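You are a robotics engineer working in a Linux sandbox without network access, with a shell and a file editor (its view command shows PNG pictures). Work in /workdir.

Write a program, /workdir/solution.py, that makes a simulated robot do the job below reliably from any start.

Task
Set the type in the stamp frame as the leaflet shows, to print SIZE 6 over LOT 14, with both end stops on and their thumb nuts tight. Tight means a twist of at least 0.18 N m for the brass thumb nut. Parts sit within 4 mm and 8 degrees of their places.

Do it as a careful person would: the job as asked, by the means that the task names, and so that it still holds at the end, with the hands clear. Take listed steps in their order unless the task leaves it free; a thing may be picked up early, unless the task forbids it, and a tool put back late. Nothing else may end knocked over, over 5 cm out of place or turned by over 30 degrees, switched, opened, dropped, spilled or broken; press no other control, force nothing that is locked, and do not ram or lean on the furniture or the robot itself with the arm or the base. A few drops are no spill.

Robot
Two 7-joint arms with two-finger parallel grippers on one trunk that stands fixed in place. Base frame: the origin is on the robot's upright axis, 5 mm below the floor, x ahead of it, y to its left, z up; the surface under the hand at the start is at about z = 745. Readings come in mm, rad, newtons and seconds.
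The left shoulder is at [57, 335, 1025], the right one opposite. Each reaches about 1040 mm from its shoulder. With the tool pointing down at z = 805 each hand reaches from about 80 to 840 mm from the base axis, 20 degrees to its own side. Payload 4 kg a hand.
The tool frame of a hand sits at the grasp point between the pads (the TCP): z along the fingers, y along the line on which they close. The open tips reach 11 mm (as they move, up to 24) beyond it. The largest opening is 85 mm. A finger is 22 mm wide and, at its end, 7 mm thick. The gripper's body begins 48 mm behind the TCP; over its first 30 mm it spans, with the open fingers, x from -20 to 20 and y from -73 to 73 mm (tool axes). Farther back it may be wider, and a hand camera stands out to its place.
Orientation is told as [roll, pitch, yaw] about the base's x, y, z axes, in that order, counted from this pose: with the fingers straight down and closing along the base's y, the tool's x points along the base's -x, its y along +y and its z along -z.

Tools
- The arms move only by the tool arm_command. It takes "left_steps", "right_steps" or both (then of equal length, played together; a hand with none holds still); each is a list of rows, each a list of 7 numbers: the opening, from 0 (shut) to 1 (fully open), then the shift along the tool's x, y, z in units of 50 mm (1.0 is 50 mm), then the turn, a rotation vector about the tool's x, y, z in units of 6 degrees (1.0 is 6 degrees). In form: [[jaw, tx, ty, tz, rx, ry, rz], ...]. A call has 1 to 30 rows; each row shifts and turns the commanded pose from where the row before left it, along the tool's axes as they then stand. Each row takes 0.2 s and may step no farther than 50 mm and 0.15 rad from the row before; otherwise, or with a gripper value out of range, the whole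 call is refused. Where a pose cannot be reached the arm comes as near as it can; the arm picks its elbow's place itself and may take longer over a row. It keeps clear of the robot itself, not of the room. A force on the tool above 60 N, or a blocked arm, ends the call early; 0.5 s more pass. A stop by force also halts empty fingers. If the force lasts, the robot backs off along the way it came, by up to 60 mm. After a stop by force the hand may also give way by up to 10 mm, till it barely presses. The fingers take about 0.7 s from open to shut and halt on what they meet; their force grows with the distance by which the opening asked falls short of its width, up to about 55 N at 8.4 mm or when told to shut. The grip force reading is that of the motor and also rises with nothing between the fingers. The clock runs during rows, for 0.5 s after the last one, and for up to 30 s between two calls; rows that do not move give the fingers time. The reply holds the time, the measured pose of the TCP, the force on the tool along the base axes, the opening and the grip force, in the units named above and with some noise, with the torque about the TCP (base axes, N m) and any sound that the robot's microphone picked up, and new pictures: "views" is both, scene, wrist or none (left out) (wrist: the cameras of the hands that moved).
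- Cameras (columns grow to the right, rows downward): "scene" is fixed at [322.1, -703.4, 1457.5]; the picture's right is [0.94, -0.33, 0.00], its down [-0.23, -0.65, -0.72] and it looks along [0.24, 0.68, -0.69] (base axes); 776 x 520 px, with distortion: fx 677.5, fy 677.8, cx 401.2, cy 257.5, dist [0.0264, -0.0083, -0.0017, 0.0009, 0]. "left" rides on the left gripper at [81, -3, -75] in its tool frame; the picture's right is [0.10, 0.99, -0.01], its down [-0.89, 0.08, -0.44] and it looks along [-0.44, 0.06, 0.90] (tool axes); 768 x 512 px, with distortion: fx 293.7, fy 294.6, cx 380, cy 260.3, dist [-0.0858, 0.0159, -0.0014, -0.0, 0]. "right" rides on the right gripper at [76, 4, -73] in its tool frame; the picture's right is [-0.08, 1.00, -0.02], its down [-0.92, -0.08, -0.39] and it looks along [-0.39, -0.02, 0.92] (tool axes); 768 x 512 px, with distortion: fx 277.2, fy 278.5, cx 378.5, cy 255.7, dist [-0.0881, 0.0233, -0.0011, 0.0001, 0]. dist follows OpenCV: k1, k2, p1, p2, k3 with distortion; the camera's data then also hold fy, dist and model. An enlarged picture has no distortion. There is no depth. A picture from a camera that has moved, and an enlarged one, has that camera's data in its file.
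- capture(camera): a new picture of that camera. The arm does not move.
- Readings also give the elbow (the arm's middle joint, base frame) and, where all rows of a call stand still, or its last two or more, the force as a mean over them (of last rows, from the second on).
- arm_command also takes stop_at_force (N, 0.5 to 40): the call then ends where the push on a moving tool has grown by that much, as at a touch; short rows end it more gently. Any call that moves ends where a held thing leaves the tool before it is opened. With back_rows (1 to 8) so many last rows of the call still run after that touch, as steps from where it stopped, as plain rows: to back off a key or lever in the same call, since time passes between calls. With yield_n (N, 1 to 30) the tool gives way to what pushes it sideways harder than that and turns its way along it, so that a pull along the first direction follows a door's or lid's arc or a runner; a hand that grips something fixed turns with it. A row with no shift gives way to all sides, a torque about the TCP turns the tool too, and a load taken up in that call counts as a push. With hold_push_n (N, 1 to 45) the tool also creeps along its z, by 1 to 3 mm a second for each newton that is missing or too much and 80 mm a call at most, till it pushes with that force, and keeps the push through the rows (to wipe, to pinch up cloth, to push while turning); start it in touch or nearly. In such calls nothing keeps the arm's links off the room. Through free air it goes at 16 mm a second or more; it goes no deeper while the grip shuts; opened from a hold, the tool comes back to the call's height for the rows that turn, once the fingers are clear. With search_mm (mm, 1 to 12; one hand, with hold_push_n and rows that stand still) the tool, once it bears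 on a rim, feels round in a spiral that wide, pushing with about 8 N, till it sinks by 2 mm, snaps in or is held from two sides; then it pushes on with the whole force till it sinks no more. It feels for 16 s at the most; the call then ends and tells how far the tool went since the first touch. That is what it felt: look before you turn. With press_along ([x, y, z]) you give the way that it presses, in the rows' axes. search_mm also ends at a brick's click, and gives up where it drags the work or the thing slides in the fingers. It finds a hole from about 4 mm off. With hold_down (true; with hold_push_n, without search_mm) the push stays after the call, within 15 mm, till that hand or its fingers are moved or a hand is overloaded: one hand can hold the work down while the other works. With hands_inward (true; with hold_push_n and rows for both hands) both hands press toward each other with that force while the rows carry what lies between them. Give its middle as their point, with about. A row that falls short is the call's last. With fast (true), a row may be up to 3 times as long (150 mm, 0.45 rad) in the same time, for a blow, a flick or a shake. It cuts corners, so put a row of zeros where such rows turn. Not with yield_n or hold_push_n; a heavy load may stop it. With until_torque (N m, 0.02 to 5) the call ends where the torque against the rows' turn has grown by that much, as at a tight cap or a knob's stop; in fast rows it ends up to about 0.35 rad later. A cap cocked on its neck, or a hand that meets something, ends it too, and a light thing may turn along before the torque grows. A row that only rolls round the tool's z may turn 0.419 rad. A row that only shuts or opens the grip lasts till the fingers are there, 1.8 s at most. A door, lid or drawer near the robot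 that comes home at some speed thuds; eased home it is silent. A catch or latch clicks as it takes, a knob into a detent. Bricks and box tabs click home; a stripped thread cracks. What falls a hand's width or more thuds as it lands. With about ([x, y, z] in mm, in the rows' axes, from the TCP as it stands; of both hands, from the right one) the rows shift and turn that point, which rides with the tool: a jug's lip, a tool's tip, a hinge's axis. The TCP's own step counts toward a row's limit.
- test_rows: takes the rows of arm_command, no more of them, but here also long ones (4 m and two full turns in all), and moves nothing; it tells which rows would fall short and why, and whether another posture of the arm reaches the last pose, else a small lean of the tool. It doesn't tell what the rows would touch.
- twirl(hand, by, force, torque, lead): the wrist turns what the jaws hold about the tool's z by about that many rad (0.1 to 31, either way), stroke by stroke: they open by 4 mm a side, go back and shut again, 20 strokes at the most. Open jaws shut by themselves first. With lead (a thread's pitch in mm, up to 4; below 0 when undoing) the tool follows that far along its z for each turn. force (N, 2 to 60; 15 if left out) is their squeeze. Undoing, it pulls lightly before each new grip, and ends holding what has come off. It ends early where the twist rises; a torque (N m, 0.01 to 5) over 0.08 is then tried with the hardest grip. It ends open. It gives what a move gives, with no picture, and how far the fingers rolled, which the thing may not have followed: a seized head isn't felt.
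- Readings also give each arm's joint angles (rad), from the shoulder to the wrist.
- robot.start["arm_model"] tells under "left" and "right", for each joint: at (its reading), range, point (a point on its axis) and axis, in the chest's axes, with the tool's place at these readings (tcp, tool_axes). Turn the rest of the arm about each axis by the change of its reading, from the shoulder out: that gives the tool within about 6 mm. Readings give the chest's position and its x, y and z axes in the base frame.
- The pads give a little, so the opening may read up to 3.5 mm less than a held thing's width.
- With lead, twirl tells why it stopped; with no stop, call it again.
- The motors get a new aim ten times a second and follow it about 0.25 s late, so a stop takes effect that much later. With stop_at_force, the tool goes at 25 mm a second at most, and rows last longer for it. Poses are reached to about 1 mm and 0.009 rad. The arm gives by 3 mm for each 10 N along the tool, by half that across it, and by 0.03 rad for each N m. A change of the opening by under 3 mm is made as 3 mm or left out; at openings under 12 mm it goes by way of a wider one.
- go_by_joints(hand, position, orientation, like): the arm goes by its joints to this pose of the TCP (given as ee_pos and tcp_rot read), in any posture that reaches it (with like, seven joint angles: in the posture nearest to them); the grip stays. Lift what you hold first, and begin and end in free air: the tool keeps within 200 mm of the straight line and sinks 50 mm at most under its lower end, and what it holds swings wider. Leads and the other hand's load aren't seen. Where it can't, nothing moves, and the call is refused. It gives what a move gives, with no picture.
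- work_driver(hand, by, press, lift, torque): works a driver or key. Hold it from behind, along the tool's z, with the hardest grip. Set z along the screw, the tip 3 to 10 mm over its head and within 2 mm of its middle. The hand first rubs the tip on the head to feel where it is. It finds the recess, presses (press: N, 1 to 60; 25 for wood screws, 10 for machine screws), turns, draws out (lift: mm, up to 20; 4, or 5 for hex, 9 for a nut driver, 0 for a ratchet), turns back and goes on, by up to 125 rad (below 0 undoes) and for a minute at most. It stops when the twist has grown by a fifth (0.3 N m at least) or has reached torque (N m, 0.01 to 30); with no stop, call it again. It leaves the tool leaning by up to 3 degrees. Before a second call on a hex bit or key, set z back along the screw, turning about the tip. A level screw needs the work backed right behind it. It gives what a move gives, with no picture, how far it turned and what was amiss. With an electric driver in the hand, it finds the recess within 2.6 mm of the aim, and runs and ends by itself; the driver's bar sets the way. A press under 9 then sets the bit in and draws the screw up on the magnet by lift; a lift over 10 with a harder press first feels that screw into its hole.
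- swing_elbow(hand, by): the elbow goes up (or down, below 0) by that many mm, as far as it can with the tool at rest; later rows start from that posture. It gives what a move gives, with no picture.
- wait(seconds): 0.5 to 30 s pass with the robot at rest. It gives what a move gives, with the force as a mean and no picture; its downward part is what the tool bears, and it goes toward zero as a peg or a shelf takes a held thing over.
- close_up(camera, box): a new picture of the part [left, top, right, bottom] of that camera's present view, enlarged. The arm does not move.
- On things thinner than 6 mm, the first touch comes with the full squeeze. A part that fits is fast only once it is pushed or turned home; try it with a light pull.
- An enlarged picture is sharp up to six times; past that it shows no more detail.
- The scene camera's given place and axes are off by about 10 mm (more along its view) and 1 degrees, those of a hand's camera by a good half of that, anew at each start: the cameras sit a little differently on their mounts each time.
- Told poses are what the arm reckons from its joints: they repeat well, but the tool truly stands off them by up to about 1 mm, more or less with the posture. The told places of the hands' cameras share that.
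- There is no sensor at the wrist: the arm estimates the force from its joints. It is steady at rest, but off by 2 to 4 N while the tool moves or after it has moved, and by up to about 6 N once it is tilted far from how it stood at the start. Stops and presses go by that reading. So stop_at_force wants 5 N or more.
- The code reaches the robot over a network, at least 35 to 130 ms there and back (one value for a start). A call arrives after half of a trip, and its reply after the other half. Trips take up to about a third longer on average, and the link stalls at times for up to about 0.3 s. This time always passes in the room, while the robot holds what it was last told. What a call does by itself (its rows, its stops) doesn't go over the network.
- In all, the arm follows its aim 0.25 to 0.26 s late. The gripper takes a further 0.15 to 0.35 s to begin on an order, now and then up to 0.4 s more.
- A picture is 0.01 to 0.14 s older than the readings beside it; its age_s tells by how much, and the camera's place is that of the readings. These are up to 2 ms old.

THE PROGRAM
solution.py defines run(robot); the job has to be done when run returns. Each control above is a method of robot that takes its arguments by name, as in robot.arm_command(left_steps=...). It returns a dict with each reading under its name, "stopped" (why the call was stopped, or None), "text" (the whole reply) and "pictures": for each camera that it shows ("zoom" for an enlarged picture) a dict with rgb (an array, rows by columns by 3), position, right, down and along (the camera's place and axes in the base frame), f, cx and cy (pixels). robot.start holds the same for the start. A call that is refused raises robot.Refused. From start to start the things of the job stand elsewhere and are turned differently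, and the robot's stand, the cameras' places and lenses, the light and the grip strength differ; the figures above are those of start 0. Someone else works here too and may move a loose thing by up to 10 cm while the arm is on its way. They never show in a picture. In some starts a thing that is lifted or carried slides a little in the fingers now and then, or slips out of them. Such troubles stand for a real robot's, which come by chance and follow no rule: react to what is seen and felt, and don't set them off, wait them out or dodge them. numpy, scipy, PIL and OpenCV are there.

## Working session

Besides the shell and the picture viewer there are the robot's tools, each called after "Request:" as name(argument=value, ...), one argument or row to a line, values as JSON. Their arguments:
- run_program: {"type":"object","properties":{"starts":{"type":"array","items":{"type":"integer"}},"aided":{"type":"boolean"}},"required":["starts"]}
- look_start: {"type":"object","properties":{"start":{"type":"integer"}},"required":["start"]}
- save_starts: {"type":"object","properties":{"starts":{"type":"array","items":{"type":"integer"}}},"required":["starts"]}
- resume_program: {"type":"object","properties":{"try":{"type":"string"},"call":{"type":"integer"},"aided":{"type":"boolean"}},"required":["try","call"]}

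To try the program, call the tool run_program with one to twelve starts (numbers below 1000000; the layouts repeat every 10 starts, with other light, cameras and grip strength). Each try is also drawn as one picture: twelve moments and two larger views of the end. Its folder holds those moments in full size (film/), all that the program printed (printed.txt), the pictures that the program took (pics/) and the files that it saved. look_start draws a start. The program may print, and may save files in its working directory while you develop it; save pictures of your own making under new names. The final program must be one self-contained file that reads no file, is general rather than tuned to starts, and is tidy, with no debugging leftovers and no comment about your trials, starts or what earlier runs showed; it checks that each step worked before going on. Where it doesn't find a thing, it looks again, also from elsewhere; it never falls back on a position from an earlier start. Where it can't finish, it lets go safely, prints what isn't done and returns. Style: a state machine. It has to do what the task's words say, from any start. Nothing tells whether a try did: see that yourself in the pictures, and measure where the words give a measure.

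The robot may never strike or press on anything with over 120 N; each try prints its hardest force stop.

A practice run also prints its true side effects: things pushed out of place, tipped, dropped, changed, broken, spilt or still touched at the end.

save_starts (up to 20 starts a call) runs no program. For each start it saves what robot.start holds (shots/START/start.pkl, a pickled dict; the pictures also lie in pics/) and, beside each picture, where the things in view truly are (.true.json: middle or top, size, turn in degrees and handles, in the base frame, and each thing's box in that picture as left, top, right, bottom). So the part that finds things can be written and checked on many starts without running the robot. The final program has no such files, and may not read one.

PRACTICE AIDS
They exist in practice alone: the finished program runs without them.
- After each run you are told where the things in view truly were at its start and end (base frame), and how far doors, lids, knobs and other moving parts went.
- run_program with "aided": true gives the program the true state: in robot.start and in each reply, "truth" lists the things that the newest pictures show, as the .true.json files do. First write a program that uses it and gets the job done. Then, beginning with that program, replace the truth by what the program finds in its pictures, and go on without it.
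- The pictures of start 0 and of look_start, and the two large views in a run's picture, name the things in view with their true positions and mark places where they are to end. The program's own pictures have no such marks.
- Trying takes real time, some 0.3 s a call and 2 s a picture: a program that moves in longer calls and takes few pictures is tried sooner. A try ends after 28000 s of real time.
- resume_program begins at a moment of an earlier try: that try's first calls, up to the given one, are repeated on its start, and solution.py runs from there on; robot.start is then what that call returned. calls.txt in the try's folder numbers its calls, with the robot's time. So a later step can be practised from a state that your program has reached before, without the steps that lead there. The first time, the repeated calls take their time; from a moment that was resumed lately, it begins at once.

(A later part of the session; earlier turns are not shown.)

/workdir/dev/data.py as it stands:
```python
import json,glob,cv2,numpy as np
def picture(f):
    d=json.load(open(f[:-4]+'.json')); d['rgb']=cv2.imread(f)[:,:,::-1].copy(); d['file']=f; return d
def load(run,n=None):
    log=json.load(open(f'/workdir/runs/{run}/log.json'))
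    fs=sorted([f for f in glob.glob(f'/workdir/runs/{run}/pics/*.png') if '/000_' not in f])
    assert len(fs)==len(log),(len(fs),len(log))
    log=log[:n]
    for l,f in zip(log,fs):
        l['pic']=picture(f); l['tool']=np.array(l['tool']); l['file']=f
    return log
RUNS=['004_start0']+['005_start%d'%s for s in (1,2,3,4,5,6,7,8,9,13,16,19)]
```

```bash
cd /workdir; head -40 runs/021_start36/log.txt | cut -c1-260; echo; head -40 runs/021_start45/log.txt | cut -c1-260
```

```text
   0 #0 SURVEY None
   1 #0   mv r 9 [ 390. -450. 1010.] err [-0.6 -0.5 -0.7] 0.005 F [ 0.2 -0.2 -0.2] w 85.2 q [0.08, 1.173, 2.602]  {'t': 2.4}
   2 #0   mv l 4 [500. 300. 970.] err [-0.5  0.6 -0.6] 0.002 F [ 2.2  0.2 -1.2] w 85.2 q [0.866, 1.681, 2.15]  {'t': 3.7}
   3 #1   mv l 6 [690. 330. 970.] err [-0.4 -0.4  0. ] 0.004 F [ 0.7 -0.2 -0.4] w 85.2 q [1.164, 1.653, 2.409]  {'t': 5.5}
   6 #2   mv l 7 [690.  90. 970.] err [ 0.  41.1 -0.3] 0.061 F [ 1.7  0.8 -1.9] w 85.2 q [1.295, 1.733, 2.473]  {'t': 7.8}
   7 #3   mv l 7 [430.  70. 950.] err [-0.7  0.4 -1.2] 0.004 F [ 1.8 -1.1 -2.2] w 85.2 q [1.215, 1.461, 1.723]  {'t': 9.9}
  10 #4   mv l 14 [560.  40. 990.] err [-27.8   6.3  -8.7] 0.382 F [ 1.6 -0.7 -0.5] w 85.2 q [1.098, 1.665, 0.78]  {'t': 12.7}
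  12 #5   mv l 14 [660. 220. 990.] err [ 1.2  0.2 -0.3] 0.002 F [ 0.9  0.6 -0.5] w 85.2 q [0.932, 1.695, -0.454]  {'t': 16.1}
  15 #6   mv l 11 [560. 380. 990.] err [1.1 0.3 0. ] 0.005 F [1.8 0.  0. ] w 85.2 q [0.644, 1.412, -1.634]  {'t': 18.9}
  18 #7 cal [0.63 0.75 0.75 0.92 0.92 0.92 0.92 0.92]
  22 #7   mv l 26 [ 390.  450. 1010.] err [1.6 0.5 0.3] 0.008 F [ 0.9 -0.4 -0.4] w 85.2 q [0.904, 1.759, 1.59]  {'t': 27.2}
  24 #7   mv r 6 [ 500. -300.  970.] err [-0.3 -0.6 -0.6] 0.005 F [-0.7 -1.6  0.6] w 85.2 q [0.267, 1.354, 2.679]  {'t': 29.7}
  25 #8   mv r 6 [ 690. -330.  970.] err [-0.5 -0.9 -0.8] 0.005 F [-1.3 -0.5 -0.4] w 85.2 q [0.428, 1.36, 2.71]  {'t': 31.6}
  27 #9   mv r 7 [690. -90. 970.] err [-0.8 -0.5 -0.2] 0.003 F [ 0.5 -1.3 -1. ] w 85.2 q [0.494, 1.494, 2.735]  {'t': 33.7}
  29 #10   mv r 7 [430. -70. 950.] err [0.2 0.4 0. ] 0.004 F [ 0.  -1.9 -0.6] w 85.2 q [0.494, 0.812, 2.349]  {'t': 36.6}
  31 #11   mv r 14 [560. -40. 990.] err [-0.3  0.3 -0.3] 0.005 F [-0.8  0.2 -0.9] w 85.2 q [0.171, 1.422, 1.014]  {'t': 40.0}
  34 #12   mv r 12 [ 660. -220.  990.] err [ 0.7 -0.1 -0.3] 0.004 F [ 1.5 -1.8 -0.2] w 85.2 q [-0.054, 1.497, -0.012]  {'t': 43.0}
  36 #13   mv r 11 [ 560. -380.  990.] err [ 0.7 -0.2  0.1] 0.007 F [ 0.  -0.2 -0.9] w 85.2 q [-0.225, 1.29, -0.965]  {'t': 45.8}
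  39 #14 cal [0.71 0.74 0.99 0.99 0.99 0.99 0.71 0.64]
  44 #14 frame [540.13167968  72.553652   734.14561918] 0.5872833420025599 1.0312809584012008
  78 #14   faces wide spacer [0.5  0.37 0.32]
  78 #14   faces thumb nut [0.5  0.39 0.28]
  79 #14   faces narrow spacer [0.5  0.32 0.16]
  80 #14   faces thumb nut [0.5  0.41 0.25]
 126 #14   faces S [0.24 0.24 0.23]
 126 #14 pool [('6', 1.0, array([ 709, -317,  748]), 1.0), ('E', 0.98, array([524, 313, 747]), 1.0), ('O', 0.95, array([457, 232, 747]), 1.0), ('end ', 0.89, array([424, 286, 746]), 1.0), ('wide', 0.89, array([678, 419, 754]), 1.0), ('thum', 0.89, array([614, 
 126 #14 CHOOSE None
 130 #14  plan S right False 31.6 33.0 [[0.47, 0.0, 0.88], [-13.12, 0.0, -26.55]]
 130 #14 APPROACH S
 145 #14   mv r 13 [ 825.5 -103.4  839.1] err [-0.1  0.2 -0.9] 0.002 F [-0.6 -0.8 -0.5] w 42.4 q [-0.911, 0.578, -2.539]  {'t': 79.8}
 145 #15   refit S 0.7 0.79 [841.8 -98.  745.7] [1.  0.7 0. ] 0.0
 146 #15   mv r 4 [ 826.6 -102.7  794.6] err [-0.2 -0.4 -0.4] 0.002 F [-1.  -0.1 -0.5] w 42.4 q [-0.951, 0.499, -2.484]  {'t': 81.2}
 147 #16   refit S 0.57 0.74 [839.6 -98.3 745.7] [-2.2 -0.3  0. ] 0.032
 147 #16 GRASP S
 148 #16   mv r 6 [ 824.7 -103.1  771. ] err [-0.   0.7 -0.2] 0.002 F [-1.5 -2.3  1.1] w 42.4 q [-0.974, 0.457, -2.412] {'stop_at_force': 8.0} {'t': 83.8}
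 149 #16   mv r 2 [ 824.7 -103.1  771. ] err [ 0.1  0.8 -0. ] 0.002 F [-1.5 -2.2  1.3] w 32.8 q [-0.974, 0.457, -2.412]  {'t': 85.3}
 149 #16   width 32.8 -0.2
 149 #16 CARRY S
 150 #16   mv r 3 [ 824.7 -103.1  839.1] err [-0.1  0.6 -1. ] 0.004 F [-0.9 -0.5 -1.2] w 32.8 q [-0.908, 0.583, -2.506]  {'t': 86.5}
 157 #16   mv r 36 [395.6 -32.3 839.1] err [ 0.  -0.7 -0.6] 0.005 F [ 0.6 -0.7  0.1] w 32.8 q [0.016, 1.215, 1.965]  {'t': 94.9}

   0 #0 SURVEY None
   1 #0   mv r 10 [ 390. -450. 1010.] err [-0.2 -0.5  0. ] 0.004 F [-1.5  0.1  0.2] w 85.3 q [0.0, 1.173, 2.693]  {'t': 2.6}
   2 #0   mv l 4 [500. 300. 970.] err [ 0.   0.4 -0.1] 0.005 F [ 1.2 -0.4  2.2] w 85.3 q [0.836, 1.658, 2.176]  {'t': 4.0}
   3 #1   mv l 6 [690. 330. 970.] err [-0.2  0.6  0.4] 0.001 F [0.9 0.3 1. ] w 85.3 q [1.117, 1.621, 2.424]  {'t': 5.9}
   5 #2   mv l 7 [690.  90. 970.] err [ 1.6 41.7 -0.1] 0.066 F [ 0.4 -0.8  1.9] w 85.3 q [1.216, 1.693, 2.487]  {'t': 7.8}
   7 #3   mv l 7 [430.  70. 950.] err [-0.6  0.7 -1.1] 0.008 F [3.  1.3 1.4] w 85.3 q [1.159, 1.356, 1.766]  {'t': 9.9}
  10 #4   mv l 14 [560.  40. 990.] err [-25.9   8.1  -8.2] 0.371 F [-1.1  0.5  1. ] w 85.3 q [1.122, 1.691, 0.764]  {'t': 12.9}
  12 #5   mv l 14 [660. 220. 990.] err [0.  0.7 0.7] 0.005 F [ 1.6 -0.8  2.2] w 85.3 q [0.963, 1.707, -0.476]  {'t': 16.3}
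  14 #6   mv l 11 [560. 380. 990.] err [-1.7 -0.3  0.5] 0.007 F [0.9 0.1 0.8] w 85.3 q [0.672, 1.422, -1.672]  {'t': 19.1}
  18 #7 cal [0.45 0.46 0.69 0.67 0.96 0.96 0.96 0.96]
  22 #7   mv l 26 [ 390.  450. 1010.] err [-0.8  0.1  1.2] 0.005 F [ 1.9 -0.7  1.2] w 85.3 q [0.895, 1.756, 1.583]  {'t': 27.8}
  24 #7   mv r 6 [ 500. -300.  970.] err [ 0.   0.4 -0.5] 0.005 F [-1.  -1.7 -0.5] w 85.3 q [0.056, 1.326, 2.882]  {'t': 29.7}
  25 #8   mv r 6 [ 690. -330.  970.] err [ 0.   0.6 -0.4] 0.007 F [ 0.3 -2.7  0.3] w 85.3 q [0.141, 1.319, 2.866]  {'t': 31.6}
  27 #9   mv r 7 [690. -90. 970.] err [-0.6  0.1  0.3] 0.004 F [-0.2 -0.9  0.5] w 85.3 q [0.204, 1.452, 2.843]  {'t': 33.7}
  29 #10   mv r 7 [430. -70. 950.] err [-0.4 -0.6  0.4] 0.003 F [ 0.2 -2.8 -0.1] w 85.3 q [0.344, 0.773, 2.485]  {'t': 35.9}
  31 #11   mv r 14 [560. -40. 990.] err [-0.1  0.5  0.2] 0.003 F [ 0.  -0.6 -0.2] w 85.3 q [0.012, 1.41, 1.108]  {'t': 39.3}
  34 #12   mv r 12 [ 660. -220.  990.] err [-0.1 -0.3  0.3] 0.005 F [ 0.8 -0.8 -0.9] w 85.3 q [-0.236, 1.503, 0.086]  {'t': 42.3}
  36 #13   mv r 11 [ 560. -380.  990.] err [ 0.3 -0.1  0.4] 0.005 F [-1.4 -0.8 -0.2] w 85.3 q [-0.363, 1.326, -0.855]  {'t': 45.2}
  41 #14 cal [0.65 0.66 0.98 0.98 0.98 0.98 0.98 0.57]
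  56 #14 frame [517.7595079   16.52346111 737.60766177] 0.5486674742722615 0.9361846492445336
  95 #14   faces narrow spacer [0.55 0.34 0.19]
  97 #14   faces wide spacer [0.5  0.33 0.29]
  98 #14   faces thumb nut [0.43 0.34 0.  ]
 102 #14   faces thumb nut [0.4  0.38 0.36]
 102 #14 pool [('I', 0.97, array([453, 156, 748]), 1.0), ('Z', 0.96, array([573, 128, 756]), 1.0), ('6', 0.95, array([711, 255, 756]), 1.0), ('1', 0.95, array([819, 266, 749]), 1.0), ('T', 0.93, array([717, 349, 748]), 1.0), ('4', 0.93, array([ 533, -168,  747
 102 #14 CHOOSE None
 103 #14  plan S left True 1.6 29.96 [[0.0, 0.0, -1.0], [0.0, 0.0, 24.58]]
 103 #14 APPROACH S
 118 #14   mv r 26 [ 390. -450. 1010.] err [0.7 0.3 0. ] 0.004 F [-1.2 -0.6 -0.9] w 85.3 q [-0.01, 1.171, 2.704]  {'t': 75.9}
 120 #14   mv l 14 [673.9   8.  842.6] err [-48.6  76.   28.8] 0.239 F [0.5 1.2 0.7] w 38.9 q [1.318, 1.669, 0.162]  {'t': 79.5}
 120 #14 CHOOSE S
 121 #14  plan S right True 2.3 29.96 [[0.0, 0.0, -1.0], [0.0, 0.0, 24.58]]
 121 #14 APPROACH S
 123 #14   mv l 12 [ 390.  450. 1010.] err [-1.1 -0.8 -0.2] 0.004 F [0.9 0.9 1.8] w 38.9 q [0.983, 1.976, 1.408]  {'t': 83.2}
 125 #14   mv r 14 [673.9   8.  842.6] err [-0.6  0.8 -0.4] 0.0 F [ 0.1 -1.9 -0.1] w 39.3 q [0.003, 1.459, 1.693]  {'t': 86.7}
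 126 #15   refit S 0.79 1.0 [675.    7.2 747.4] [ 1.1 -0.8  0. ] 0.02
 126 #15   mv r 4 [675.    7.2 796. ] err [ 0.1 -0.1  0.1] 0.002 F [ 0.1 -1.1  0.6] w 39.3 q [0.01, 1.358, 1.716]  {'t': 88.2}
 127 #16   refit S 0.84 0.99 [674.9   7.3 747.4] [-0.1  0.1  0. ] 0.008
 127 #16 GRASP S
 128 #16   mv r 7 [674.8   7.5 771.9] err [0.  0.  0.4] 0.005 F [-0.6  0.1  0.7] w 39.3 q [0.01, 1.314, 1.707] {'stop_at_force': 8.0} {'t': 90.2}
```

Request:
save_starts(
  starts=[36,45,40,41,43,44,46,47,48,50,51,52,53,54,55,56,57,58,59,60],
)

```text
shots/36: start.pkl, pics/000_scene.true.json, pics/000_right.true.json, pics/000_left.true.json
shots/45: start.pkl, pics/000_scene.true.json, pics/000_right.true.json, pics/000_left.true.json
shots/40: start.pkl, pics/000_scene.true.json, pics/000_right.true.json, pics/000_left.true.json
shots/41: start.pkl, pics/000_scene.true.json, pics/000_right.true.json, pics/000_left.true.json
shots/43: start.pkl, pics/000_scene.true.json, pics/000_right.true.json, pics/000_left.true.json
shots/44: start.pkl, pics/000_scene.true.json, pics/000_right.true.json, pics/000_left.true.json
shots/46: start.pkl, pics/000_scene.true.json, pics/000_right.true.json, pics/000_left.true.json
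shots/47: start.pkl, pics/000_scene.true.json, pics/000_right.true.json, pics/000_left.true.json
shots/48: start.pkl, pics/000_scene.true.json, pics/000_right.true.json, pics/000_left.true.json
shots/50: start.pkl, pics/000_scene.true.json, pics/000_right.true.json, pics/000_left.true.json
shots/51: start.pkl, pics/000_scene.true.json, pics/000_right.true.json, pics/000_left.true.json
shots/52: start.pkl, pics/000_scene.true.json, pics/000_right.true.json, pics/000_left.true.json
shots/53: start.pkl, pics/000_scene.true.json, pics/000_right.true.json, pics/000_left.true.json
shots/54: start.pkl, pics/000_scene.true.json, pics/000_right.true.json, pics/000_left.true.json
shots/55: start.pkl, pics/000_scene.true.json, pics/000_right.true.json, pics/000_left.true.json
shots/56: start.pkl, pics/000_scene.true.json, pics/000_right.true.json, pics/000_left.true.json
shots/57: start.pkl, pics/000_scene.true.json, pics/000_right.true.json, pics/000_left.true.json
shots/58: start.pkl, pics/000_scene.true.json, pics/000_right.true.json, pics/000_left.true.json
shots/59: start.pkl, pics/000_scene.true.json, pics/000_right.true.json, pics/000_left.true.json
shots/60: start.pkl, pics/000_scene.true.json, pics/000_right.true.json, pics/000_left.true.json
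```

```bash
cd /workdir; python3 -c "
import pickle,glob
for f in sorted(glob.glob('shots/*/start.pkl'), key=lambda s:int(s.split('/')[1]))[20:]:
    s=pickle.load(open(f,'rb'))
    print(f.split('/')[1], s['left_ee_pos'], s['left_joint angles'], s['left_elbow'], s['right_ee_pos'], s['right_joint angles'])
s=pickle.load(open('shots/36/start.pkl','rb'))
print(s['arm_model'])
"; head -20 runs/021_start36/calls.txt | cut -c1-300; ls runs/021_start36; cat dev/a_geom.py
```

```text
36 [473.7, 268.0, 1061.8] [2.423, -0.813, 1.401, 1.525, 0.81, 1.724, 2.203] [294.2, 521.1, 1318.0] [521.6, -153.0, 992.0] [-0.033, 0.574, -0.679, 1.382, 0.361, 1.311, 2.482]
40 [490.1, 235.5, 993.4] [-0.321, 0.478, -0.81, 1.569, 0.36, 1.248, 2.594] [237.9, 396.8, 1399.8] [436.7, -143.3, 1085.6] [0.012, 0.321, -0.632, 1.408, 0.188, 1.471, 2.503]
41 [500.4, 212.7, 1025.9] [-0.257, 0.49, -0.82, 1.445, 0.36, 1.361, 2.562] [246.0, 387.1, 1397.9] [496.8, -221.4, 1063.6] [-0.391, 0.541, -1.091, 1.367, 0.478, 1.511, 2.48]
43 [414.3, 198.5, 1077.4] [-0.147, 0.213, -0.621, 1.56, 0.124, 1.412, 2.658] [142.9, 349.1, 1436.9] [439.1, -134.4, 1054.9] [-0.012, 0.365, -0.703, 1.471, 0.237, 1.389, 2.445]
44 [495.4, 223.3, 1032.9] [-0.283, 0.463, -0.812, 1.452, 0.337, 1.368, 2.599] [234.9, 387.8, 1403.0] [518.7, -161.6, 1031.5] [-0.045, 0.532, -0.679, 1.312, 0.328, 1.41, 2.524]
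45 [460.5, 289.3, 1064.0] [2.328, -0.775, 1.391, 1.569, 0.768, 1.696, 2.255] [266.9, 532.9, 1330.0] [451.9, -87.1, 1042.4] [0.311, 0.4, -0.368, 1.396, 0.143, 1.372, 2.463]
46 [489.9, 234.8, 993.6] [-0.408, 0.543, -0.988, 1.564, 0.466, 1.288, 2.496] [251.8, 422.1, 1388.0] [498.3, -217.0, 987.4] [-0.316, 0.548, -0.904, 1.538, 0.443, 1.272, 2.494]
47 [483.9, 247.2, 1011.5] [-0.281, 0.407, -0.682, 1.56, 0.265, 1.267, 2.7] [214.1, 381.9, 1413.1] [509.6, -187.7, 1046.2] [-0.246, 0.562, -0.967, 1.337, 0.457, 1.471, 2.454]
48 [491.5, 231.3, 995.0] [-0.241, 0.452, -0.693, 1.559, 0.302, 1.241, 2.641] [233.0, 380.1, 1404.9] [512.4, -181.1, 994.9] [-0.176, 0.569, -0.822, 1.44, 0.421, 1.312, 2.466]
50 [408.7, 211.1, 1081.4] [-0.63, 0.452, -1.433, 1.567, 0.449, 1.513, 2.327] [197.9, 444.0, 1406.1] [502.5, -209.4, 1021.6] [-0.36, 0.59, -1.07, 1.443, 0.518, 1.408, 2.421]
51 [495.1, 224.4, 1013.7] [-0.227, 0.447, -0.698, 1.503, 0.29, 1.295, 2.639] [232.0, 377.0, 1405.9] [485.8, -243.1, 993.4] [-0.538, 0.66, -1.262, 1.583, 0.637, 1.37, 2.351]
52 [547.8, 305.9, 985.2] [-0.517, 0.686, -1.035, 1.414, 0.59, 1.37, 2.609] [284.0, 467.1, 1354.0] [506.5, -197.4, 1051.4] [-0.284, 0.555, -0.997, 1.344, 0.461, 1.482, 2.463]
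53 [483.5, 249.2, 1036.1] [-0.55, 0.583, -1.241, 1.499, 0.553, 1.45, 2.436] [249.0, 457.1, 1379.1] [517.6, -165.5, 997.8] [-0.068, 0.553, -0.689, 1.4, 0.353, 1.314, 2.505]
54 [483.7, 247.3, 1027.1] [-0.545, 0.595, -1.241, 1.517, 0.567, 1.433, 2.421] [253.0, 458.2, 1376.0] [510.6, -185.2, 1040.0] [-0.199, 0.541, -0.871, 1.344, 0.408, 1.44, 2.489]
55 [438.8, 321.7, 1071.0] [-0.895, 0.661, -1.646, 1.566, 0.66, 1.62, 2.407] [208.9, 535.2, 1361.1] [457.1, -50.9, 982.9] [0.387, 0.497, -0.353, 1.443, 0.176, 1.23, 2.382]
56 [482.4, 251.2, 1049.3] [-0.531, 0.532, -1.171, 1.47, 0.49, 1.459, 2.498] [235.0, 444.0, 1390.0] [446.7, -108.7, 1065.9] [0.197, 0.367, -0.473, 1.386, 0.166, 1.429, 2.475]
57 [524.0, 286.7, 1003.9] [-0.524, 0.632, -1.077, 1.452, 0.557, 1.388, 2.567] [266.7, 459.0, 1368.0] [447.0, -108.2, 1078.7] [0.202, 0.361, -0.471, 1.349, 0.162, 1.468, 2.478]
58 [473.0, 268.3, 1058.4] [-0.536, 0.433, -1.031, 1.487, 0.372, 1.431, 2.634] [203.0, 425.0, 1409.0] [429.5, -627.1, 1042.7] [-0.45, 0.41, 0.356, 1.367, -0.141, 1.389, -2.337]
59 [492.3, 231.1, 978.6] [-0.298, 0.499, -0.796, 1.588, 0.374, 1.211, 2.573] [246.9, 394.9, 1396.0] [490.4, -234.8, 1050.5] [-0.45, 0.531, -1.103, 1.433, 0.471, 1.461, 2.496]
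60 [490.0, 235.5, 1021.8] [-0.328, 0.456, -0.826, 1.506, 0.34, 1.328, 2.613] [228.9, 395.1, 1405.1] [490.8, -234.0, 1064.3] [-0.442, 0.522, -1.103, 1.393, 0.463, 1.503, 2.505]
{'left': {'at': [2.42199, -0.8135, 1.4008, 1.52577, 0.80983, 1.72439, 2.20243], 'range': [[-3.05433, 3.05433], [-2.19911, 2.19911], [-3.05433, 3.05433], [0.03491, 2.53073], [-3.05433, 3.05433], [-2.04204, 2.04204], [-3.05433, 3.05433]], 'point': [[60.0, 330.0, -128.4], [63.5, 326.0, 0.0], [182.7, 421.9, 144.5], [293.7, 520.7, 293.6], [412.0, 352.8, 330.2], [473.9, 268.5, 346.5], [473.7, 268.1, 179.0]], 'axis': [[0.0, 0.0, -1.0], [0.6591, -0.7521, 0.0], [0.5465, 0.479, 0.687], [0.6207, 0.319, -0.7162], [0.5862, -0.7954, 0.1537], [0.8051, 0.5931, -0.001], [-0.0003, -0.0013, -1.0]], 'slides': [False, False, False, False, False, False, False], 'tcp': [473.7, 268.0, 37.0], 'tool_axes': [[-1.0, -0.0033, 0.0003], [-0.0033, 1.0, -0.0013], [-0.0003, -0.0013, -1.0]]}, 'right': {'at': [-0.03386, 0.57421, -0.67963, 1.3823, 0.36128, 1.31039, 2.48238], 'range': [[-3.05433, 3.05433], [-2.19911, 2.19911], [-3.05433, 3.05433], [0.03491, 2.53073], [-3.05433, 3.05433], [-2.04204, 2.04204], [-3.05433, 3.05433]], 'point': [[60.0, -330.0, -128.4], [59.8, -335.4, 0.0], [173.8, -345.6, 176.6], [284.8, -344.4, 355.5], [440.8, -216.0, 303.9], [521.6, -153.2, 276.7], [521.5, -153.1, 109.2]], 'axis': [[0.0, 0.0, 1.0], [0.0339, 0.9994, 0.0], [-0.5428, 0.0184, -0.8396], [-0.501, 0.7953, 0.3414], [-0.7638, -0.5918, 0.2576], [-0.6125, 0.7905, -0.0003], [-0.0001, 0.0003, 1.0]], 'slides': [False, False, False, False, False, False, False], 'tcp': [521.6, -153.1, -32.8], 'tool_axes': [[-1.0, 0.0, -0.0001], [0.0, 1.0, -0.0003], [0.0001, -0.0003, -1.0]]}}
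1 2.4 s arm_command
2 3.7 s arm_command
3 3.8 s capture
4 5.5 s arm_command
5 5.6 s capture
6 7.8 s arm_command
7 7.8 s capture
8 9.9 s arm_command
9 9.9 s capture
10 12.7 s arm_command
11 12.8 s capture
12 16.1 s arm_command
13 16.2 s capture
14 18.9 s arm_command
15 19.0 s capture
16 27.2 s arm_command
17 29.7 s arm_command
18 29.8 s capture
19 31.6 s arm_command
20 31.6 s capture
calls.txt
film
film.png
log.txt
pics
printed.txt
rec.pkl
solution.py
import enum
import functools
import itertools
from dataclasses import dataclass

import cv2
import numpy as np
from scipy import fft, ndimage, optimize, sparse
from scipy.spatial import KDTree
from scipy.spatial.transform import Rotation

# ---------------------------------------------------------------- geometry

X, Y, Z = np.eye(3)
TOOL_DOWN = np.diag([-1.0, 1.0, -1.0])


def unit(v):
    return v / np.maximum(np.linalg.norm(v, axis=-1, keepdims=True), 1e-12)


def wrap(angle):
    return (angle + np.pi) % (2 * np.pi) - np.pi


def turn(vector):
    """Rotation matrix of a rotation vector."""
    return cv2.Rodrigues(np.asarray(vector, float))[0]


def turn_vector(matrix):
    return Rotation.from_matrix(matrix).as_rotvec()


def swing(a, b):
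    """Rotation vector of the shortest turn from direction a to direction b."""
    axis = np.cross(a, b)
    return unit(axis) * np.arctan2(np.linalg.norm(axis), a @ b)


def pose(position=(0, 0, 0), rotation=np.eye(3)):
    T = np.eye(4)
    T[:3, :3], T[:3, 3] = rotation, position
    return T


def inverse(T):
    return pose(-T[:3, :3].T @ T[:3, 3], T[:3, :3].T)


def apply(T, points):
    return np.asarray(points, float) @ T[:3, :3].T + T[:3, 3]


def shifted(T, shift):
    return pose(T[:3, 3] + shift, T[:3, :3])


def gap(A, B):
    """Distance and angle between two poses."""
    return (np.linalg.norm(A[:3, 3] - B[:3, 3]),
            np.linalg.norm(turn_vector(A[:3, :3].T @ B[:3, :3])))


def nudge(x):
    """Small change of pose: a shift in mm and a turn in hundredths of a radian."""
    return pose(x[:3], turn(x[3:6] / 100))


def downward(step):
    """Rotations of a tool that points straight down, so many degrees apart."""
    return [turn(yaw * Z) @ TOOL_DOWN for yaw in np.radians(range(0, 360, step))]


def corners(low, high):
    return np.array(list(itertools.product(*zip(low, high))), float)


def box_surface(low, high, pitch):
    axes = [np.linspace(a, b, int((b - a) / pitch) + 2) for a, b in zip(low, high)]
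    grid = np.stack(np.meshgrid(*axes), -1).reshape(-1, 3)
    return grid[((grid == low) | (grid == high)).any(1)]
```

```bash
cd /workdir; cat dev/env.py; cat dev/j_plan.py
```

```text
import sys,time,pickle,os; sys.path.insert(0,'/workdir/dev')
from data import *; from mont import mont
for f in sorted(glob.glob('/workdir/dev/[a-m]_*.py')): exec(compile(open(f).read(),f,'exec'))
np.set_printoptions(suppress=True, linewidth=250, precision=2, legacy="1.25")
def LOG(*a,**k): pass
cal=pickle.load(open('/workdir/dev/cal1.pkl','rb'))
SC=[1.023,1.053,1.067,0.979,1.071,0.937,1.027,0.94,0.993,0.993]
NAME={'letter %s block'%c.lower():c for c in 'SIZELOT'}; NAME.update({'figure six block':'6','figure one block':'1','figure four block':'4','wide spacer':'wide spacer','narrow spacer':'narrow spacer','end stop':STOP,'brass thumb nut':NUT,'stamp frame':'frame'})
def shapes_for(s): return {**{n:type_shape(n,s) for n in TYPE},**{n:spacer_shape(n,s) for n in SPACERS},STOP:stop_shape(s),NUT:nut_shape(s),'frame':frame_shape(s)}
def loadv(run,n=None):
    L=load(run,n)
    casts={}
    for h in ('left','right'):
        ls=[l for l in L if l['hand']==h][:7]
        if not ls: continue
        f=View({**ls[0]['pic'],'rgb':np.mean([l['pic']['rgb'] for l in ls],0)},nudge(cal[run,h]))
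        grey = apply(ls[0]['tool'],[(11, side * (ls[0]['width'] / 2 + 4.2), z) for side in (1, -1) for z in range(-20, 0)])
        c=np.median(sample(f.tone,f.project(grey)),0); casts[h]=c-c[1]
    for l in L:
        l['v']=View(l['pic'],nudge(cal[run,l['hand']]),casts[l['hand']]); l['v'].mask_fingers(l['tool'],l['width']); l['v'].hand=l['hand']
    return L
def truth(Ls):
    out=[]
    for l in Ls:
        for t in l['truth']:
            if t['name'] in NAME and not any(n==NAME[t['name']] and np.linalg.norm(np.subtract(t['centre'],u['centre']))<10 for n,_,u in out):
                T=pose(t['centre'],turn(Z*np.radians(t['yaw'])))
                if 'block' in t['name']: T[2,3]-=1.15
                if 'frame' in t['name']: T[2,3]=(t['foot_top_z'][0]+t['centre'][2]-t['size'][0]*24.5/176+t['foot_top_z'][1]-t['size'][0]*49/176)/3
                out.append((NAME[t['name']],T,t))
    return out
def draw(v,items,P=None,size=70,out=200):
    K=out/(size*v.focal[0]/((P-v.eye)@v.pose[:3,2])) if P is not None else 1
    if P is None: im=v.rgb[:,:,::-1].copy(); o=np.zeros(2)
    else:
        o=v.project(P)-out/2/K
        im=cv2.warpAffine(v.rgb[:,:,::-1].copy(),np.array([[K,0,-K*o[0]],[0,K,-K*o[1]]]),(out,out),flags=cv2.INTER_CUBIC)
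    for sh,T,*c in items:
        p=apply(T,sh.seen_from(apply(inverse(T),v.eye))[0]); p=p[v.shows(p)]
        for u in (v.project(p)-o)*K: cv2.circle(im,tuple((u*8).round().astype(int).tolist()),6,c[0] if c else (255,0,255),-1,cv2.LINE_AA,3)
    return im
shapes_for=functools.lru_cache(shapes_for)
class Rec:
    def __init__(s,run):
        s.run=run=glob.glob('/workdir/runs/'+run)[0]
        s.fs=sorted([f for f in glob.glob(run+'/pics/*.png') if '/000_' not in f],key=lambda f:int(os.path.basename(f).split('_')[0]))
        s.big,s.calls,s.truth={},[],{}
        f=open(run+'/rec.pkl','rb')
        while True:
            try: r=pickle.load(f)
            except EOFError: break
            if r[0]=='big': s.big[r[1]]=r[2]
            elif r[0]=='truth': s.truth[r[1]]=r[2]
            else: s.calls.append(r)
    def live(s,o,seen):
        if isinstance(o,list): return [s.live(v,seen) for v in o]
        if not isinstance(o,tuple): return o
        if o[0]=='@view':
            n,mount,cast,tool,w,hand=o[1]; v=View(picture(s.fs[n]),mount,cast); v.mask_fingers(tool,w); v.n,v.tool,v.w,v.hand=n,tool,w,hand; return v
        if o[0]=='@shape': return shapes_for(o[2])[o[1]]
        if o[0]=='@big': return s.big[o[1]]
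        if o[0]=='@ref': return seen[o[1]]
        x=seen[o[2]]=object.__new__(globals()[o[1]])
        for k,v in o[3].items(): x.__dict__[k]=s.live(v,seen)
        return x
    def each(s,name,lo=0,hi=1e9):
        for c in s.calls:
            if c[0]==name and lo<=c[1]<=hi:
                job,me,args=s.live(c[2],{}); yield c[1],job,args
def verbose():
    global LOG
    def LOG(*a,**k): print(*a)
# ---------------------------------------------------------------- planning a grasp

HOVER = 105.0      # height of the TCP over the table between two places
JAW_ROOM = 9.0     # how much wider than a part the fingers open
LEANS = np.radians([0, 10, -10, 20, -20, 28, -28, 35, -35, 55, -55])


@dataclass
class Plan:
    """`grasp` is the tool's pose in the part's axes; `goal` is in the frame's axes if `final`."""
    arm: Arm
    grasp: np.ndarray
    width: float
    cost: float = 0.0
    goal: np.ndarray = None
    final: bool = False


def quarter_turns(shape, rotation):
    """How many quarter turns a thing is from lying face up."""
    return min(round(1 - (S @ shape.face(rotation[2]))[2]) for S in shape.symmetries)


def grasps(shape, rotation, cants):
    """Ways to hold a thing that lies so: the tool's pose in its axes, the width held and a cost.

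    The tool may lean about the line on which it closes, and be canted about the line across that.
    """
    up = shape.face(rotation[2])
    top = min(shape.extent(up), shape.extent(-up))
    pad = np.mgrid[-10:11:2, 0:1, -29:0:2].reshape(3, -1).T
    if shape.name == NUT:
        closings = ring(12) if up[2] else [np.cross(up, Z), np.cross(Z, up), Z, -Z]
        depths, offsets = (1.6 * top, 1.2 * top), (0, 3, -3)
    else:
        above_rails = 2 * shape.half[2] - (RAIL_TOP - FLOOR) * shape.scale
        closings, depths, offsets = [X, -X, Y, -Y, Z, -Z], (above_rails - 2.6, 6.5), (0, 2.5, -2.5, 5, -5, 7.5, -7.5)
    for closing, lean, cant in itertools.product([c for c in closings if abs(c @ up) < 0.01], LEANS, cants):
        along = np.cross(up, closing)
        near, far = shape.extent(closing), shape.extent(-closing)
        width = near + far + 12 * abs(cant)
        axes = np.c_[along, closing, -up] @ turn(lean * Y) @ turn(cant * X)
        for depth in (*depths, 1.4 * top) if abs(lean) > 0.4 or cant else depths:
            tip = (top - depth + 11 * abs(np.sin(lean)) + width / 2 * abs(cant)) * up + (near - far) / 2 * closing
            patch = pad @ axes.T
            patch = patch[(patch + tip) @ up < top - width / 2 * abs(cant)] @ along
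            for offset in offsets if len(patch) else ():
                area = 4 * np.clip(shape.extent(along) - abs(patch - patch.mean() + offset), 0, 1).sum()
                if area > 40:
                    position = tip + (offset - patch.mean()) * along - tip_depth(width) * axes[:, 2]
                    yield pose(position, axes), width, 3 * abs(lean) + 12 * abs(cant) + 0.05 * abs(offset) + 150 / area


class Planner:
    """Finds how to get one part to its seat, if need be by way of bare places on the table."""

    def __init__(self, scene, arms, part):
        self.scene, self.arms, self.part = scene, arms, part
        self.obstacles = scene.obstacles(part)
        self.nearby = functools.lru_cache(None)(self.obstacles_near)
        self.chance = np.random.default_rng(part.tries)

    def obstacles_near(self, x, y, radius):
        """The points near a place; higher ones count from farther away, as the hand is wider there."""
        return [points[np.hypot(*(points[:, :2] - (x, y)).T) < radius + (points[:, 2] - self.scene.table - 25).clip(0)]
                for points in (self.obstacles, self.scene.clutter)]

    def cost(self, arm, tool, width, room_wanted):
        """The cost of going down to a tool pose: infinite if it is out of reach or in something."""
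        strain = arm.strain(tool)
        if strain < np.inf:
            strain += arm.strain(shifted(tool, (self.scene.table + HOVER - tool[2, 3]) * Z))
        if strain == np.inf:
            return strain
        hand = tool, width, width + JAW_ROOM
        obstacles, clutter = self.nearby(*np.round(tool[:2, 3], -1), 65 if tool[2, 2] < -0.92 else 200)
        room = height_over(self.scene.table, *hand)
        if room > 0.3:
            room = clearances(obstacles, *hand).min(initial=room)
        if room <= 0.3:
            return np.inf
        return strain + 3 * max(1 - room / room_wanted, 0) ** 2 + 0.3 * (clearances(clutter, *hand) < 0).sum()

    def picks(self, T, cants=(0,)):
        plans = [Plan(arm, grasp, width, cost + self.cost(arm, T @ grasp, width, 4.0))
                 for grasp, width, cost in grasps(self.part.shape, T[:3, :3], cants) for arm in self.arms]
        plans = [plan for plan in plans if plan.cost < np.inf]
        for plan in plans:
            tool = T @ plan.grasp
            plan.cost += (gap(plan.arm.pose, tool)[0] / 1500 + 0.04 * abs(plan.arm.posture(tool)[2] - plan.arm.joints[6])
                          + self.chance.uniform(0, max(self.part.tries - 4, 0)))
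        return sorted(plans, key=lambda plan: plan.cost)

    def to_seat(self, picks):
        """The best of the picks with which the part can go straight to its seat."""
        shape, best = self.part.shape, None
        for pick, S in itertools.product(picks, shape.symmetries):
            if best and pick.cost > best.cost:
                break
            goal = self.part.seat @ pose(rotation=S)
            local = goal @ pick.grasp
            if local[2, 2] < -0.85 and (abs(local[2, 1]) < 0.1 if shape.name == NUT else abs(local[1, 1]) > 0.99):
                tool = self.scene.frame_pose @ local
                rolls = [pick.arm.posture(T)[2] for T in (tool, self.part.pose @ pick.grasp)]
                cost = pick.cost + self.cost(pick.arm, tool, pick.width, 2.5) + 0.05 * np.ptp(rolls)
                if cost < (best.cost if best else np.inf):
                    best = Plan(pick.arm, pick.grasp, pick.width, cost, goal, True)
        return best

    def to_table(self, picks, rotation, turns_left):
        """Ways to put the part on a bare place, at most so many quarter turns from face up, best first."""
        shape, plans, kinds = self.part.shape, [], set()
        for pick, tip in itertools.product(picks, (0, 1, -1)):
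            kind = pick.arm, tip, *np.round(pick.grasp[:3, 1:3], 1).flat
            if kind in kinds:
                continue
            closing = shape.face(pick.grasp[:3, 1])
            up = shape.face(rotation[2] - closing * (closing @ rotation[2]))
            rest = turn(swing(rotation @ up, Z)) @ rotation @ turn(tip * np.pi / 2 * closing)
            tool = pose(shape.extent(-rest[2]) * Z, rest) @ pick.grasp
            drop = max(1 - height_over(0, tool, pick.width, pick.width + JAW_ROOM), 0)
            if quarter_turns(shape, rest) > turns_left or drop > (10 if shape.name == NUT else 3 if tip else 7):
                continue
            kinds.add(kind)
            lean = np.arccos(min(-tool[2, 2], 1))
            for (rank, spot), yaw in itertools.product(enumerate(self.spots), np.radians(range(0, 360, 30))):
                goal = pose((*spot, self.scene.table + shape.extent(-rest[2])), turn(yaw * Z) @ rest)
                cost = pick.cost + lean + 0.3 * drop + 0.15 * rank + 0.1 * abs(wrap(yaw))
                plans.append((Plan(pick.arm, pick.grasp, pick.width, cost, goal), drop))
        for limit in (0.5, np.inf):
            for plan, drop in sorted(plans, key=lambda option: option[0].cost):
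                if self.cost(plan.arm, shifted(plan.goal, (drop + 1) * Z) @ plan.grasp, plan.width, 2.0) < limit:
                    yield plan

    def spots(self):
        return self.scene.free_spots(self.part)

    def first_step(self, picks, T, stops):
        """The first move of a way to the seat with so many stops on the table, at the whole way's cost."""
        if not stops:
            return self.to_seat(picks)
        for plan in itertools.islice(self.to_table(picks, T[:3, :3], stops - 1), 0, 24 // stops, 3):
            onward = self.first_step(self.picks(plan.goal), plan.goal, stops - 1)
            if onward:
                plan.cost += onward.cost
                return plan
        return None

    def drag(self):
        """How to draw a hemmed-in part, with the shut fingertips on its top, to where it can be taken."""
        shape, T = self.part.shape, self.part.pose
        touch = T[:3, 3] + (shape.extent(T[2, :3]) + tip_depth(0)) * Z
        for length, direction in itertools.product((15, 30), ring(8) @ self.scene.frame_pose[:3, :3].T):
            goals = [shifted(T, share * length * direction) for share in (0.3, 0.6, 1)]
            if all(self.scene.odds(shape, goal, self.part) for goal in goals) and all(map(self.picks, goals[1:])):
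                options = [inverse(T) @ pose(touch, rotation) for rotation in downward(15)]
                plans = [Plan(arm, grasp, 0, sum(self.cost(arm, S @ grasp, 0, 4) for S in (T, goals[-1])), goals[-1])
                         for arm in self.arms for grasp in options]
                if min(plan.cost for plan in plans) < np.inf:
                    return min(plans, key=lambda plan: plan.cost)
        return None

    def presses(self):
        """Tool poses with the shut fingertips on the frame's end wall, leaning away from the studs."""
        frame = self.scene.frame_pose
        for y, heading, lean, rotation in itertools.product(
                (0, 53, -53), np.linspace(-1.6, 1.6, 9), (0.4, 0.55, 0.7), downward(30)):
            away = frame[:3, :3] @ turn(heading * Z)
            leaning = away @ turn(lean * Y)
            touch = apply(frame, np.multiply((END_WALL + 5, y, RAIL_TOP), self.scene.scale))
            yield pose(touch + leaning @ (-7, 0, tip_depth(0)), leaning @ rotation)

    def two_handed(self):
        """Plans for the hand that turns the nut and, if it has room, for the one that holds the frame down."""
        T, width, options = self.part.pose, 2 * self.part.shape.half[0] + 1, []
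        tools = [pose(T[:3, 3] + (tip_depth(width) + 0.3) * Z, rotation) for rotation in downward(15)]
        for arm, helper in itertools.permutations(self.arms):
            costs = [arm.strain(tool) + 0.1 * abs(arm.posture(tool)[2] - arm.joints[6]) for tool in tools]
            turning = Plan(arm, inverse(T) @ tools[np.argmin(costs)], width, min(costs))
            swept = KDTree(np.concatenate([arm.body(shifted(tool, rise * Z)) for tool in tools for rise in (0, 45)]))
            options.append((turning.cost + 100, turning, None))
            for tool in self.presses():
                rooms = swept.query(helper.body(tool))[0] - 100
                if rooms.min() > 20:
                    cost = (self.cost(helper, shifted(tool, 5 * Z), 0, 4.0) + np.sum((70 / (rooms + 20)) ** 2)
                            + self.chance.uniform(0, max(self.part.tries - 4, 0)))
                    options.append((turning.cost + cost, turning, Plan(helper, inverse(T) @ tool, 0, cost)))
        return min(options, key=lambda option: option[0])[1:]

    def plan(self, held=None, aside=False):
        """The next move for the part; with `aside` it only has to get out of the way."""
        T, options = self.part.pose, []
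        if not aside:
            picks, turns = [held] if held else self.picks(T), quarter_turns(self.part.shape, T[:3, :3])
            for stops in range(turns, min(turns + 2, 3)):
                options += filter(None, [self.first_step(picks, T, stops)])
                if options and options[0].cost < 5 + 8 * turns:
                    break
        if options:
            return min(options, key=lambda plan: plan.cost)
        return next(self.to_table([held] if held else self.picks(T, (0, 0.25, -0.25)), T[:3, :3], 2), None)
```

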